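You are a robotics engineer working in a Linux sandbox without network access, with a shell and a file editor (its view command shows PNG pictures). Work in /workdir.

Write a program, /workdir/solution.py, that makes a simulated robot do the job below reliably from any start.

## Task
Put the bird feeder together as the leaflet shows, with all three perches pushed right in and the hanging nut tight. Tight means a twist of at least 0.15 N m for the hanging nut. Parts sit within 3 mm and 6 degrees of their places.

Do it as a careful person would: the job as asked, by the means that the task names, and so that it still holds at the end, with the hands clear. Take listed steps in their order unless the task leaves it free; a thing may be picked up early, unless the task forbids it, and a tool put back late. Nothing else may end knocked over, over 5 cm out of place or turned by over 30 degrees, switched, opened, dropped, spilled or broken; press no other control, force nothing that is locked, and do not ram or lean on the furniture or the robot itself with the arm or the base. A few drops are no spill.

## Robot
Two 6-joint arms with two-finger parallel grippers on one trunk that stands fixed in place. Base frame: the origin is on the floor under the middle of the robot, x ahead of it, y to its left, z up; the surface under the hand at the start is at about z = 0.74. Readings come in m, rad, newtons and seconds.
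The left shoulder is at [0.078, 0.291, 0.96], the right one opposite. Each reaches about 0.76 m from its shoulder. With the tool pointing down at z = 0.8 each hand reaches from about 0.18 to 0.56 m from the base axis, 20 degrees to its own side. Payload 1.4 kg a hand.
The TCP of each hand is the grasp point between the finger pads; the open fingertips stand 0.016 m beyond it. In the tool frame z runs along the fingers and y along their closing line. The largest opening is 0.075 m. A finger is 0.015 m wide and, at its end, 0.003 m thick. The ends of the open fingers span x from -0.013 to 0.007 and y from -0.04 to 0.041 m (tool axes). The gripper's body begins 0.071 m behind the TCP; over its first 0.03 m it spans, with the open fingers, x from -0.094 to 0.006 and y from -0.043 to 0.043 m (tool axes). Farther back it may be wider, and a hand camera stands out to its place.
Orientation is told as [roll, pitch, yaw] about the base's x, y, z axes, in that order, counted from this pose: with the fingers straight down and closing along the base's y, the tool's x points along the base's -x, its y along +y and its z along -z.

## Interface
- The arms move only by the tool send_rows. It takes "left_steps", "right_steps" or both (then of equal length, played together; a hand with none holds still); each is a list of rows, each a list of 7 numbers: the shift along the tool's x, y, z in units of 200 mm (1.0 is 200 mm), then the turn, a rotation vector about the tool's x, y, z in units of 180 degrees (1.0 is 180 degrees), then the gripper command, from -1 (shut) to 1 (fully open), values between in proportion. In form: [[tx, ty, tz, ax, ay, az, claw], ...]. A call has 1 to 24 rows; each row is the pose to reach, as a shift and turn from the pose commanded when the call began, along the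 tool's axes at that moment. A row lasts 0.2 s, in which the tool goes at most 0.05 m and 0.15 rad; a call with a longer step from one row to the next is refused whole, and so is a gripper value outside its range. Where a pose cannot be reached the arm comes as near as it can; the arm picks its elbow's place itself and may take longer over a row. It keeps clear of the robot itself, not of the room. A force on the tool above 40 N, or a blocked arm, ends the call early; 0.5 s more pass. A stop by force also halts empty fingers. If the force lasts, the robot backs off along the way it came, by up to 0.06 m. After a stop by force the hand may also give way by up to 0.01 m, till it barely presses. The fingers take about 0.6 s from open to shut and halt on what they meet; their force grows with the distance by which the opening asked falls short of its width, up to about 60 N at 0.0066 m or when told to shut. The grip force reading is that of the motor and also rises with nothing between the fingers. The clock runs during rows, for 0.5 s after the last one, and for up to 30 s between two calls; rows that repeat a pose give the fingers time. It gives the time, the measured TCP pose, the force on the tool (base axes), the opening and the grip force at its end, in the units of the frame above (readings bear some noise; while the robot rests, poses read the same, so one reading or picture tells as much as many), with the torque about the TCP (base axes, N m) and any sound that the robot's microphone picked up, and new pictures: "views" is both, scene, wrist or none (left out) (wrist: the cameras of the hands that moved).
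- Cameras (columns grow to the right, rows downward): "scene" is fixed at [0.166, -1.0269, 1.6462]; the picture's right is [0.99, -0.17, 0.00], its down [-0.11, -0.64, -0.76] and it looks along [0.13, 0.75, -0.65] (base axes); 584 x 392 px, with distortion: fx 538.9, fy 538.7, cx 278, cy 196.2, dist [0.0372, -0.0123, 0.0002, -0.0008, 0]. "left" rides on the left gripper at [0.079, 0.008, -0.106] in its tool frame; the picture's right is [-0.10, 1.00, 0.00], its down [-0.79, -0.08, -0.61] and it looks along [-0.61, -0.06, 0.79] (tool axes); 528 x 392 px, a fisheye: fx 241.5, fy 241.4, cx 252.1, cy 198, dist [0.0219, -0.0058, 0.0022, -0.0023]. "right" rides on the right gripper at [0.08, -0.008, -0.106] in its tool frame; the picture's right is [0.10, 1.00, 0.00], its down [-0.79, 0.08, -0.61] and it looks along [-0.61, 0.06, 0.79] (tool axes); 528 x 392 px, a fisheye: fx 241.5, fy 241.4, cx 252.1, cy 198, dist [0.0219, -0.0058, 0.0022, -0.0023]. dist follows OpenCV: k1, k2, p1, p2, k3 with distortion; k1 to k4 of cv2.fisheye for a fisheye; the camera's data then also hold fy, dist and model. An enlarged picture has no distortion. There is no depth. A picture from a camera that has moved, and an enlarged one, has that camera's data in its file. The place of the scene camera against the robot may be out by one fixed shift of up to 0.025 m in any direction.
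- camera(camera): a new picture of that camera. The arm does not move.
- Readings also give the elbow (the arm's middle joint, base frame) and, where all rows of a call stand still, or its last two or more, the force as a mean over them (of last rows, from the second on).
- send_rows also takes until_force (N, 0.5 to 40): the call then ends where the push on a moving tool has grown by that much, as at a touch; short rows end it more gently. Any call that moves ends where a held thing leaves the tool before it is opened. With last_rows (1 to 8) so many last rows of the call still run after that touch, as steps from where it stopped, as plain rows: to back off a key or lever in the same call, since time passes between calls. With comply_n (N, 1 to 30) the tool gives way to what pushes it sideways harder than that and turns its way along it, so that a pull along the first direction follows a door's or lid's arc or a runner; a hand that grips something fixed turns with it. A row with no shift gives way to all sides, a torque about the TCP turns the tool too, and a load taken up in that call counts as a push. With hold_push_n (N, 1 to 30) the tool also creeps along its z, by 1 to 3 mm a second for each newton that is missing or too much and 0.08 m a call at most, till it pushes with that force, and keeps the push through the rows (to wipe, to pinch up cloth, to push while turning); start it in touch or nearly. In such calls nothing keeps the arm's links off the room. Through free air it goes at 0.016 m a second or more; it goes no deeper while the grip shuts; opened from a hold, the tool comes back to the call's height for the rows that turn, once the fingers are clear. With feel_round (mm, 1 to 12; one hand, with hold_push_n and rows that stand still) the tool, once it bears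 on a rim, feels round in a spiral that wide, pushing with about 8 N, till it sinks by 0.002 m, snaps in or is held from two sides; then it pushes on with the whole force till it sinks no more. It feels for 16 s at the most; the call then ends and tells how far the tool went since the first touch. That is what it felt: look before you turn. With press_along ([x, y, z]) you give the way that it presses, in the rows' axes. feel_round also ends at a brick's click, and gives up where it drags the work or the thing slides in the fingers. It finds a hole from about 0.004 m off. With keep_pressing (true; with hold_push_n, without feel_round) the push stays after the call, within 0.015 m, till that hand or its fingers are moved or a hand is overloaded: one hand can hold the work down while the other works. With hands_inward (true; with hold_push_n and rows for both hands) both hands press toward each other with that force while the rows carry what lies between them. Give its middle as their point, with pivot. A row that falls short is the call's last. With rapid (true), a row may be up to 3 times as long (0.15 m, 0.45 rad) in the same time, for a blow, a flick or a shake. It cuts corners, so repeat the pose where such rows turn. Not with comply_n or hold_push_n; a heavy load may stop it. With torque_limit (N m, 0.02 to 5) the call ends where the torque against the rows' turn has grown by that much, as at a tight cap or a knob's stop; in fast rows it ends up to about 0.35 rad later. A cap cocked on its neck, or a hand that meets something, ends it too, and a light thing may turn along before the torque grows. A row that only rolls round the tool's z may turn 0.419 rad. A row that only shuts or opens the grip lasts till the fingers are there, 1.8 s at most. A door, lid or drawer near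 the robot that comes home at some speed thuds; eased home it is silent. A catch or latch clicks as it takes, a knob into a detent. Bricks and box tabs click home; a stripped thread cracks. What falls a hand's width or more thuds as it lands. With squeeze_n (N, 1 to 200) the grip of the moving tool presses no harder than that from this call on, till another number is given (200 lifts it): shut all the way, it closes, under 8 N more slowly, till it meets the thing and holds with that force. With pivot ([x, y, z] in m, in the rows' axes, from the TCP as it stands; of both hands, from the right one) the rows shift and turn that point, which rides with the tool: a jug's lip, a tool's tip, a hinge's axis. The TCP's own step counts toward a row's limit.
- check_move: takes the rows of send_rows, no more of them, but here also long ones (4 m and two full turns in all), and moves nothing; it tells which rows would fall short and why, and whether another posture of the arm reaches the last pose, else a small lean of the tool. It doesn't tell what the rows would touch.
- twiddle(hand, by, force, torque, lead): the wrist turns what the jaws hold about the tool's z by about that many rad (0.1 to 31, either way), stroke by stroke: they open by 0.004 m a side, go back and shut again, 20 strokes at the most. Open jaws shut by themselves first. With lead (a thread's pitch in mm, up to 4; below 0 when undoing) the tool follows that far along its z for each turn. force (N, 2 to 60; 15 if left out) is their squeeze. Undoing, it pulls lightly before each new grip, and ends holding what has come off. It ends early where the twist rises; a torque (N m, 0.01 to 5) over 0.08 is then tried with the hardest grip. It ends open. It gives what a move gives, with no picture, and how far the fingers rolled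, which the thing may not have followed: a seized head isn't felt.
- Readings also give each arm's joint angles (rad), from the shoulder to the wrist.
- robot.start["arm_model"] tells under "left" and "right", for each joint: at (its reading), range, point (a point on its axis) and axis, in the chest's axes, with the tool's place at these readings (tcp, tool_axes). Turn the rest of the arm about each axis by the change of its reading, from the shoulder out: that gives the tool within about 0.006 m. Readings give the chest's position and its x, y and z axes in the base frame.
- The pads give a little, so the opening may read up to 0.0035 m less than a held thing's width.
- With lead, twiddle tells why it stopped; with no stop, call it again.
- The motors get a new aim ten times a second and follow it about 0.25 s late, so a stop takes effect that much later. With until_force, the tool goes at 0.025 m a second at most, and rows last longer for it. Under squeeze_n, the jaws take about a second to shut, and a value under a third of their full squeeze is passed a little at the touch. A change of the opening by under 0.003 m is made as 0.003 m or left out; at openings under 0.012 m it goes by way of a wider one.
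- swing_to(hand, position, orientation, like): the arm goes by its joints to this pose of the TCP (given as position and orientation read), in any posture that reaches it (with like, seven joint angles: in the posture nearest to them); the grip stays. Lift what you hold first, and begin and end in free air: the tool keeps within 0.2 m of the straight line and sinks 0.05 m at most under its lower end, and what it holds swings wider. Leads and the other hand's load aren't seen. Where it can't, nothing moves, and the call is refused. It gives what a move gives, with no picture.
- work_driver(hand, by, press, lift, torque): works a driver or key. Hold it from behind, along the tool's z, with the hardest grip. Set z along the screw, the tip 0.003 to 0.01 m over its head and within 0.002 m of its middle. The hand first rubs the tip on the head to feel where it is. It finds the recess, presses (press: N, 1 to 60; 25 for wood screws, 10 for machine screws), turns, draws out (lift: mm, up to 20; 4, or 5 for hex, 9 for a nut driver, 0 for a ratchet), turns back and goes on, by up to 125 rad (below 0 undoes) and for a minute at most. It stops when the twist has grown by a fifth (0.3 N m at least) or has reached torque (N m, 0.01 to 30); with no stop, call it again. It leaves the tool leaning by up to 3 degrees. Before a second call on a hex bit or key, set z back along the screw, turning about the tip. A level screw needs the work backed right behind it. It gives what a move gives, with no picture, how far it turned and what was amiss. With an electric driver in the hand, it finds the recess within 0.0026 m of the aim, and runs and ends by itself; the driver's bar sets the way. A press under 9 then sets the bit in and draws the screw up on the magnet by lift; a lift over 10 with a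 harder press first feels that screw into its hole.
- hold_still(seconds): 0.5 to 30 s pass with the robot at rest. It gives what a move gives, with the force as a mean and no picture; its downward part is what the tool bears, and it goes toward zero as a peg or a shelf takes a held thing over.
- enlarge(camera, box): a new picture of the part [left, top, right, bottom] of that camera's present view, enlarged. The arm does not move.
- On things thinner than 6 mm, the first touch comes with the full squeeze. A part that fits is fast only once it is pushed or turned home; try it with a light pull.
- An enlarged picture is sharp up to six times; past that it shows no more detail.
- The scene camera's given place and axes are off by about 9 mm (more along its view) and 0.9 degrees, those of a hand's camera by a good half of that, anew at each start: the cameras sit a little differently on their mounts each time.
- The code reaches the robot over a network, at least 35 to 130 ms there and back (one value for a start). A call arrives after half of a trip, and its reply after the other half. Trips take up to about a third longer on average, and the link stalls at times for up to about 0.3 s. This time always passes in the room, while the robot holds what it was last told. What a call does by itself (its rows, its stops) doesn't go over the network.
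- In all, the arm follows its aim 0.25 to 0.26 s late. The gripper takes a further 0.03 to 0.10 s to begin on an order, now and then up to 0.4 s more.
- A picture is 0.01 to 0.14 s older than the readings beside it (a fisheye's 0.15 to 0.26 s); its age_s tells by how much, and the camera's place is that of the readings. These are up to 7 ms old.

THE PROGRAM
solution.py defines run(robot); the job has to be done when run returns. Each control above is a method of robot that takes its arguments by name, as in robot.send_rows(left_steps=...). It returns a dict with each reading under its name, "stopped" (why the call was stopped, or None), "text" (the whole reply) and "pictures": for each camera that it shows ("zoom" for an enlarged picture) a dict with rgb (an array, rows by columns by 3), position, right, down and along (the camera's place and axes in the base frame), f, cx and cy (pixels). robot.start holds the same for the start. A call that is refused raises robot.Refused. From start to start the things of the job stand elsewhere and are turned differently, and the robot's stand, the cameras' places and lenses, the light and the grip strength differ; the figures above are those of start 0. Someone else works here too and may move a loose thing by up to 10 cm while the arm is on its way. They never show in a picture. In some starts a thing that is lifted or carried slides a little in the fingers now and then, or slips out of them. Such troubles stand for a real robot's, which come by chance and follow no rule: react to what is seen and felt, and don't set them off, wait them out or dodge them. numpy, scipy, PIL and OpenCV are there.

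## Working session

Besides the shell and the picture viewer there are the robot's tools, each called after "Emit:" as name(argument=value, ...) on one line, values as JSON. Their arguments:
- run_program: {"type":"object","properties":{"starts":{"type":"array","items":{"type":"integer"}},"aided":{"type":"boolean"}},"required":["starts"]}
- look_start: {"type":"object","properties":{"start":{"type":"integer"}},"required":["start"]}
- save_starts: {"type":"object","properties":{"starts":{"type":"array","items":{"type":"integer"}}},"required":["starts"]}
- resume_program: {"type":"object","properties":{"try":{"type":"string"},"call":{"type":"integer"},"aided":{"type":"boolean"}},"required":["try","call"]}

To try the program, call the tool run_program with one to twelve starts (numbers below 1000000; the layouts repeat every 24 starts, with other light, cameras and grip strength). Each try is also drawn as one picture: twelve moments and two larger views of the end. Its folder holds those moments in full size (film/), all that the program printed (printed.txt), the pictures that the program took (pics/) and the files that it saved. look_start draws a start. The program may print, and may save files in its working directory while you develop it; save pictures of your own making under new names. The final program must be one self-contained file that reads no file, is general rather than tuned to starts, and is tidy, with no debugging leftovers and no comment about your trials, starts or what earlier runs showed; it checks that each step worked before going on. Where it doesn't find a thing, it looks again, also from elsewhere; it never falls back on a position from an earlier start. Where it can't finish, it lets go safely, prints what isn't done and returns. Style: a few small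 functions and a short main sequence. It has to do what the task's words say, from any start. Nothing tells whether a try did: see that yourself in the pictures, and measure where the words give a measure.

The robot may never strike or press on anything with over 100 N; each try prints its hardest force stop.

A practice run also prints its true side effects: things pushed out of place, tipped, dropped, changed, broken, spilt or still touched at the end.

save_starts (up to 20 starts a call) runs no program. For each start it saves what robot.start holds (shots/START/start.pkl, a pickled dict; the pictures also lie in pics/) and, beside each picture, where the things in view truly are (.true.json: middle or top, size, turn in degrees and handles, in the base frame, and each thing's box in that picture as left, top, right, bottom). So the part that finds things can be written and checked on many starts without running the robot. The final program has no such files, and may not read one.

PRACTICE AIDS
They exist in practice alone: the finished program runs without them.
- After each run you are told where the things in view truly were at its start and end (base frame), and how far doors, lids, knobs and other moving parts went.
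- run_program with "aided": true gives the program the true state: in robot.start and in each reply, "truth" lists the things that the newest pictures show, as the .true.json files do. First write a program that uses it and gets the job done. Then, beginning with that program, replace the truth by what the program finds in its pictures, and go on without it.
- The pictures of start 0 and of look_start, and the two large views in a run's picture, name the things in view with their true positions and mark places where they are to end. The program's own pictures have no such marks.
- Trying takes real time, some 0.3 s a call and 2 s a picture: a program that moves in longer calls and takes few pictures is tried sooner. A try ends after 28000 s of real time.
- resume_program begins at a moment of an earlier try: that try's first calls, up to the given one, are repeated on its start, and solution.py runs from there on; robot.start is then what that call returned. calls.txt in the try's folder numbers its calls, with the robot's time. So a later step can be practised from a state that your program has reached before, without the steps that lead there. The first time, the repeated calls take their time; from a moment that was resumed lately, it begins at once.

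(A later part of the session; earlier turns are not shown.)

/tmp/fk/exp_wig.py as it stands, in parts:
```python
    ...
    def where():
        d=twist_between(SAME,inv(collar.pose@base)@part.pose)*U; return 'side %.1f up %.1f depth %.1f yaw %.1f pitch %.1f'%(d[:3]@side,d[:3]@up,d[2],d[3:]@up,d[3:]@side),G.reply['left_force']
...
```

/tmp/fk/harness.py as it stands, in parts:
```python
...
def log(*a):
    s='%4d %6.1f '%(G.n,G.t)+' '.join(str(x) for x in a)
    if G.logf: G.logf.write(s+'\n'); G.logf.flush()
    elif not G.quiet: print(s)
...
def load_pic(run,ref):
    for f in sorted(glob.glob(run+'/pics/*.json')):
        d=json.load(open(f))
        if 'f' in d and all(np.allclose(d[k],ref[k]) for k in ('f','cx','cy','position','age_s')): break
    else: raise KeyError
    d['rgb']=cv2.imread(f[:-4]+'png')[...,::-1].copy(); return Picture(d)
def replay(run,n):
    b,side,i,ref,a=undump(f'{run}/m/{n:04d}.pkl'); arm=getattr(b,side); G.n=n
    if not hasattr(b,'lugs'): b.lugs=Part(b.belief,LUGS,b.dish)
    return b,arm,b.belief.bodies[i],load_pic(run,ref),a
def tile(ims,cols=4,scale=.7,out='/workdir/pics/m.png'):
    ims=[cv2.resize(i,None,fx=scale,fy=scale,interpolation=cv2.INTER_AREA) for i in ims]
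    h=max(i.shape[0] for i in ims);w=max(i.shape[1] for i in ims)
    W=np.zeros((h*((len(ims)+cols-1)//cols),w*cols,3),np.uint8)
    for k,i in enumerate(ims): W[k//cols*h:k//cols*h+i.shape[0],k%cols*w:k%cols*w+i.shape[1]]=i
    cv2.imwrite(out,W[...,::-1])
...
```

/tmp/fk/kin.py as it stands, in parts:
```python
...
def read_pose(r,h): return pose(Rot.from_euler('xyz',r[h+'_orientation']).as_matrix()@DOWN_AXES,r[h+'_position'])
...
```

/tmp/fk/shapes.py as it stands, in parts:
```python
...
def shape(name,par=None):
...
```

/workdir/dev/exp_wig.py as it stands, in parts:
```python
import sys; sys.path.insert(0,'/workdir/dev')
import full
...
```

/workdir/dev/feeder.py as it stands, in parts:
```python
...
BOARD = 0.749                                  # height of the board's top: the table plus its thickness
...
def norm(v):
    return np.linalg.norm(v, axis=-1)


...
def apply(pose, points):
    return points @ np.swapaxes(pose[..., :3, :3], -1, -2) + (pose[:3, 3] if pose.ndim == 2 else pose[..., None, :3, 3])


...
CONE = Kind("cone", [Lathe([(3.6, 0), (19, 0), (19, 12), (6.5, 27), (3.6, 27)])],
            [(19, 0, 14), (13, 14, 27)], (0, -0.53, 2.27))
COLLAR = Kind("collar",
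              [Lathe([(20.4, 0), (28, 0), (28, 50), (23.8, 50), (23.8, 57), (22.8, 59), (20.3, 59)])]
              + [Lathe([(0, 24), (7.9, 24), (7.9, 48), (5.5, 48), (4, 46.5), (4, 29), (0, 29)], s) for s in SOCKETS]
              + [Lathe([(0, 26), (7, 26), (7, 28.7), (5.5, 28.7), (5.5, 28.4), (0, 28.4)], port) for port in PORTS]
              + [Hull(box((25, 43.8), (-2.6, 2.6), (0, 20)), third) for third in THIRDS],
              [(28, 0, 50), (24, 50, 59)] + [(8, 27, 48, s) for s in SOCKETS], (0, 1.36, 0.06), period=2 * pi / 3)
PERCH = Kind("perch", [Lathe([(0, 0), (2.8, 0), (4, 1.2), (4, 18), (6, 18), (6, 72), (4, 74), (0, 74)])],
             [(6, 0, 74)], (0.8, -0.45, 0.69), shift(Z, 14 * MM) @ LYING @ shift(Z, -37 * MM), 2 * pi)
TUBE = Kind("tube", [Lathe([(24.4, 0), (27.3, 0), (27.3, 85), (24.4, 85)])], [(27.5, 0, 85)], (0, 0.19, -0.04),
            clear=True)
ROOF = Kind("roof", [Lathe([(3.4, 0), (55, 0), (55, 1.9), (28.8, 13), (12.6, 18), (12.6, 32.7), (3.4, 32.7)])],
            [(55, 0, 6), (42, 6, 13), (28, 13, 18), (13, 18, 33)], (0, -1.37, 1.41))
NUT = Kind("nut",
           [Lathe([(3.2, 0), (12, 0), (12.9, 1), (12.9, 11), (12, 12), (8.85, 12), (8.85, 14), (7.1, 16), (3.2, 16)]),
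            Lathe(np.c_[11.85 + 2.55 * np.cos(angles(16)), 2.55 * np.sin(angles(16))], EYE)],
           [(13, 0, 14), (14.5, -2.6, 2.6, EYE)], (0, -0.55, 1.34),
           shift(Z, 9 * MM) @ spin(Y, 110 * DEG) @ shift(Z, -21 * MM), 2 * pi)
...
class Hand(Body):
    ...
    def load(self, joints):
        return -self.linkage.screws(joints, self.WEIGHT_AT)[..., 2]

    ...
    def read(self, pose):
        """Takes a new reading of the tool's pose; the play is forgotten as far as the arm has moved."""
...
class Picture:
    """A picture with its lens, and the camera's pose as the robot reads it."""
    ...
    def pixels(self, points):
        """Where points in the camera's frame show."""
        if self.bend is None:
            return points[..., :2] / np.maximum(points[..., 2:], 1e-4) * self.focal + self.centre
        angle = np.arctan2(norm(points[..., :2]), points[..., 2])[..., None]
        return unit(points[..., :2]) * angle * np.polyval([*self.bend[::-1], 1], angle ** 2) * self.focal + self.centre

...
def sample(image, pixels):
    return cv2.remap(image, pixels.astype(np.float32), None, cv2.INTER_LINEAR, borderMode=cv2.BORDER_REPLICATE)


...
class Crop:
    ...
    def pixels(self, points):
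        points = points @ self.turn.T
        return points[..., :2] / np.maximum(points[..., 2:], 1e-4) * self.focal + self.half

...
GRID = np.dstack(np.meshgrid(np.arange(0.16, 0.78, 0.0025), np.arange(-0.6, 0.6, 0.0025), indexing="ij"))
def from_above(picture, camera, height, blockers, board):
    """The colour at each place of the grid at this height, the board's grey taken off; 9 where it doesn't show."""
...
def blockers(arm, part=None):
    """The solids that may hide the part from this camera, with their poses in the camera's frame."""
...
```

View /workdir/pics/m.png

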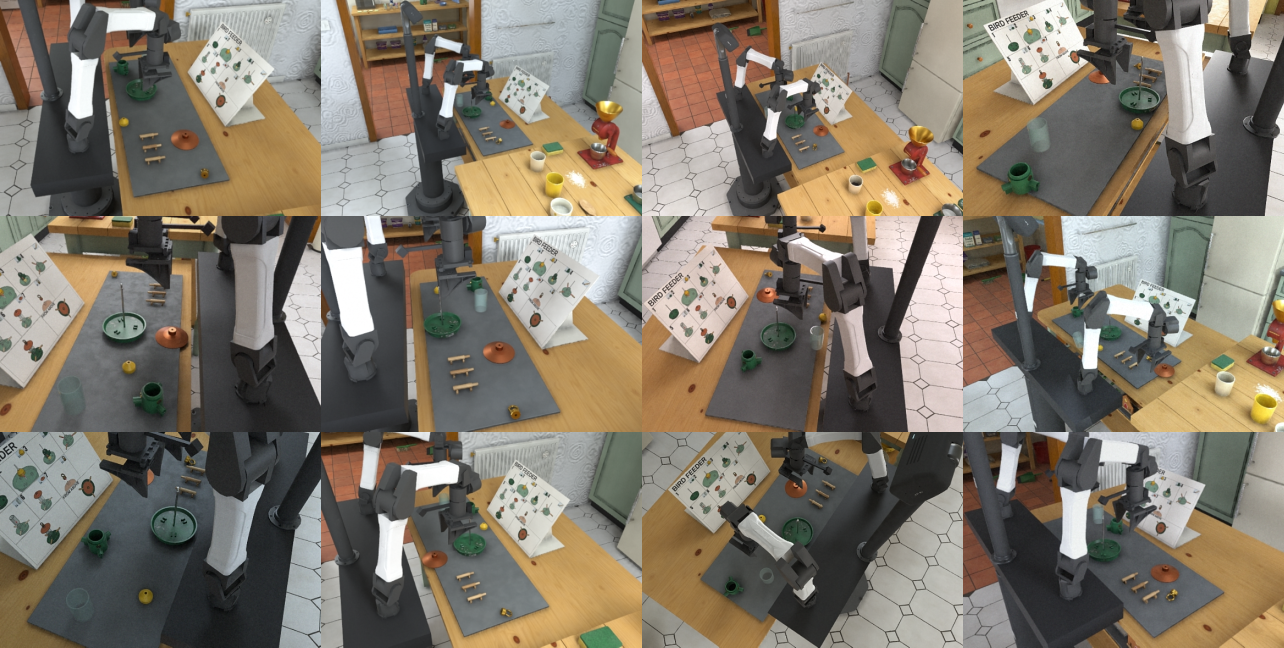

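```bash
cd /workdir && cat > /tmp/q.py <<'E'
import sys; sys.path.insert(0,'/workdir/dev')
from harness import *
run='/workdir/runs/066_start37'
b,arm,part,pic,a=replay(run,110)
fs=[f for f in sorted(glob.glob(run+'/pics/*.json')) if 'zoom' not in f]
ims=[]
def spots2(colour,kind):
    hidden=colour[...,0]==9
    c8=np.uint8(np.clip(np.where(hidden[...,None],0,colour)*40+128,0,255))
    size=2*int(1.6*kind.radius/.0025)+1
    around=(np.dstack([cv2.medianBlur(np.ascontiguousarray(c8[...,k]),size) for k in (0,1)])-128.)/40
    tint,strength=kind.colour[1:],norm(kind.colour[1:])
    own=colour-around*kind.clear
    share=own@tint/strength**2; astray=own@(tint[::-1]*[1,-1])/strength/(.04+.08*strength)
    alike=np.exp(-(np.log(np.maximum(share,1e-3))/.5)**2/2-astray**2/2)*np.clip(norm(colour-around)/(.3*strength),0,1)**2
    inner=min(kind.bulk[0][1],.045)/.0025; length=2.5 if kind is PERCH else 1
    return cv2.GaussianBlur(alike.astype(np.float32),(0,0),.6*inner*length)*length**.7
for f in fs[-10:]:
    d=json.load(open(f)); d['rgb']=cv2.imread(f[:-4]+'png')[...,::-1].copy(); p=Picture(d); arm=b.left if 'left' in f else b.right
    arm.read(p.read_pose@inv(arm.mount))
    col=from_above(p,arm.camera.pose,.013,blockers(arm),b.board); out=[]
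    for kind in (CONE,PERCH,NUT,ROOF,COLLAR,TUBE):
        s=spots2(col,kind); s[abs(GRID[...,1])>.55]=0; out.append('%s %.2f %s'%(kind.name,s.max(),GRID.reshape(-1,2)[s.argmax()].round(2)))
    print(f[-14:],*out)
    if 'right' in f:
        i=np.unravel_index(norm(GRID-[.695,-.208]).argmin(),GRID.shape[:2]); print('    cone colour',col[i],'wood',col[i[0],i[1]-20], 'spot %.2f'%spots2(col,CONE)[i])
    pts=apply(inv(arm.camera.pose),np.dstack([GRID,np.full(GRID.shape[:2],BOARD+.013)])); im=sample(p.rgb,p.pixels(pts))*(col[...,:1]<9)
    ims.append(np.uint8(im[::-1,::-1]))
tile(ims,3,.9)
E
python3 /tmp/q.py | cut -c1-220
```

```text
/221_left.json cone 0.69 [ 0.67 -0.2 ] perch 1.56 [ 0.53 -0.45] nut 0.65 [ 0.65 -0.18] roof 0.49 [ 0.78 -0.1 ] collar 0.00 [0.45 0.13] tube 0.12 [0.32 0.32]
222_right.json cone 0.09 [ 0.65 -0.07] perch 1.39 [0.57 0.34] nut 0.62 [ 0.65 -0.06] roof 0.35 [0.25 0.28] collar 0.03 [0.75 0.15] tube 0.68 [0.51 0.31]
    cone colour [9. 9.] wood [9. 9.] spot 0.00
/224_left.json cone 0.61 [ 0.24 -0.37] perch 1.50 [ 0.57 -0.47] nut 0.64 [0.65 0.07] roof 0.17 [ 0.22 -0.55] collar 0.06 [0.75 0.13] tube 0.61 [0.51 0.32]
/226_left.json cone 0.73 [ 0.67 -0.2 ] perch 1.38 [ 0.64 -0.1 ] nut 0.62 [ 0.65 -0.17] roof 0.44 [ 0.78 -0.1 ] collar 0.06 [0.74 0.14] tube 0.62 [0.54 0.32]
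/228_left.json cone 0.76 [ 0.67 -0.21] perch 1.40 [ 0.64 -0.11] nut 0.68 [0.65 0.05] roof 0.45 [ 0.78 -0.1 ] collar 0.06 [0.74 0.13] tube 0.56 [0.53 0.32]
/231_left.json cone 0.68 [ 0.67 -0.2 ] perch 1.56 [ 0.53 -0.45] nut 0.63 [ 0.65 -0.17] roof 0.48 [ 0.78 -0.1 ] collar 0.01 [0.46 0.16] tube 0.11 [0.32 0.32]
233_right.json cone 0.73 [ 0.67 -0.21] perch 1.42 [0.65 0.5 ] nut 0.66 [ 0.28 -0.12] roof 0.45 [ 0.78 -0.05] collar 0.01 [0.45 0.14] tube 0.68 [0.5  0.32]
    cone colour [-0.49  1.82] wood [-0.6   1.14] spot 0.38
235_right.json cone 0.69 [ 0.68 -0.22] perch 1.39 [0.56 0.33] nut 0.64 [ 0.65 -0.06] roof 0.40 [ 0.78 -0.03] collar 0.08 [0.48 0.1 ] tube 0.56 [0.5 0.3]
    cone colour [-0.49  1.75] wood [-1.02  1.56] spot 0.30
237_right.json cone 0.72 [ 0.68 -0.21] perch 1.39 [0.57 0.51] nut 0.64 [ 0.29 -0.13] roof 0.17 [ 0.46 -0.51] collar 0.03 [0.75 0.15] tube 0.64 [0.5  0.32]
    cone colour [-0.46  1.8 ] wood [-0.65  1.18] spot 0.41
239_right.json cone 0.09 [ 0.64 -0.07] perch 1.34 [0.47 0.33] nut 0.64 [ 0.28 -0.14] roof 0.47 [0.41 0.54] collar 0.07 [0.46 0.1 ] tube 0.65 [0.5 0.3]
    cone colour [9. 9.] wood [9. 9.] spot 0.00
```

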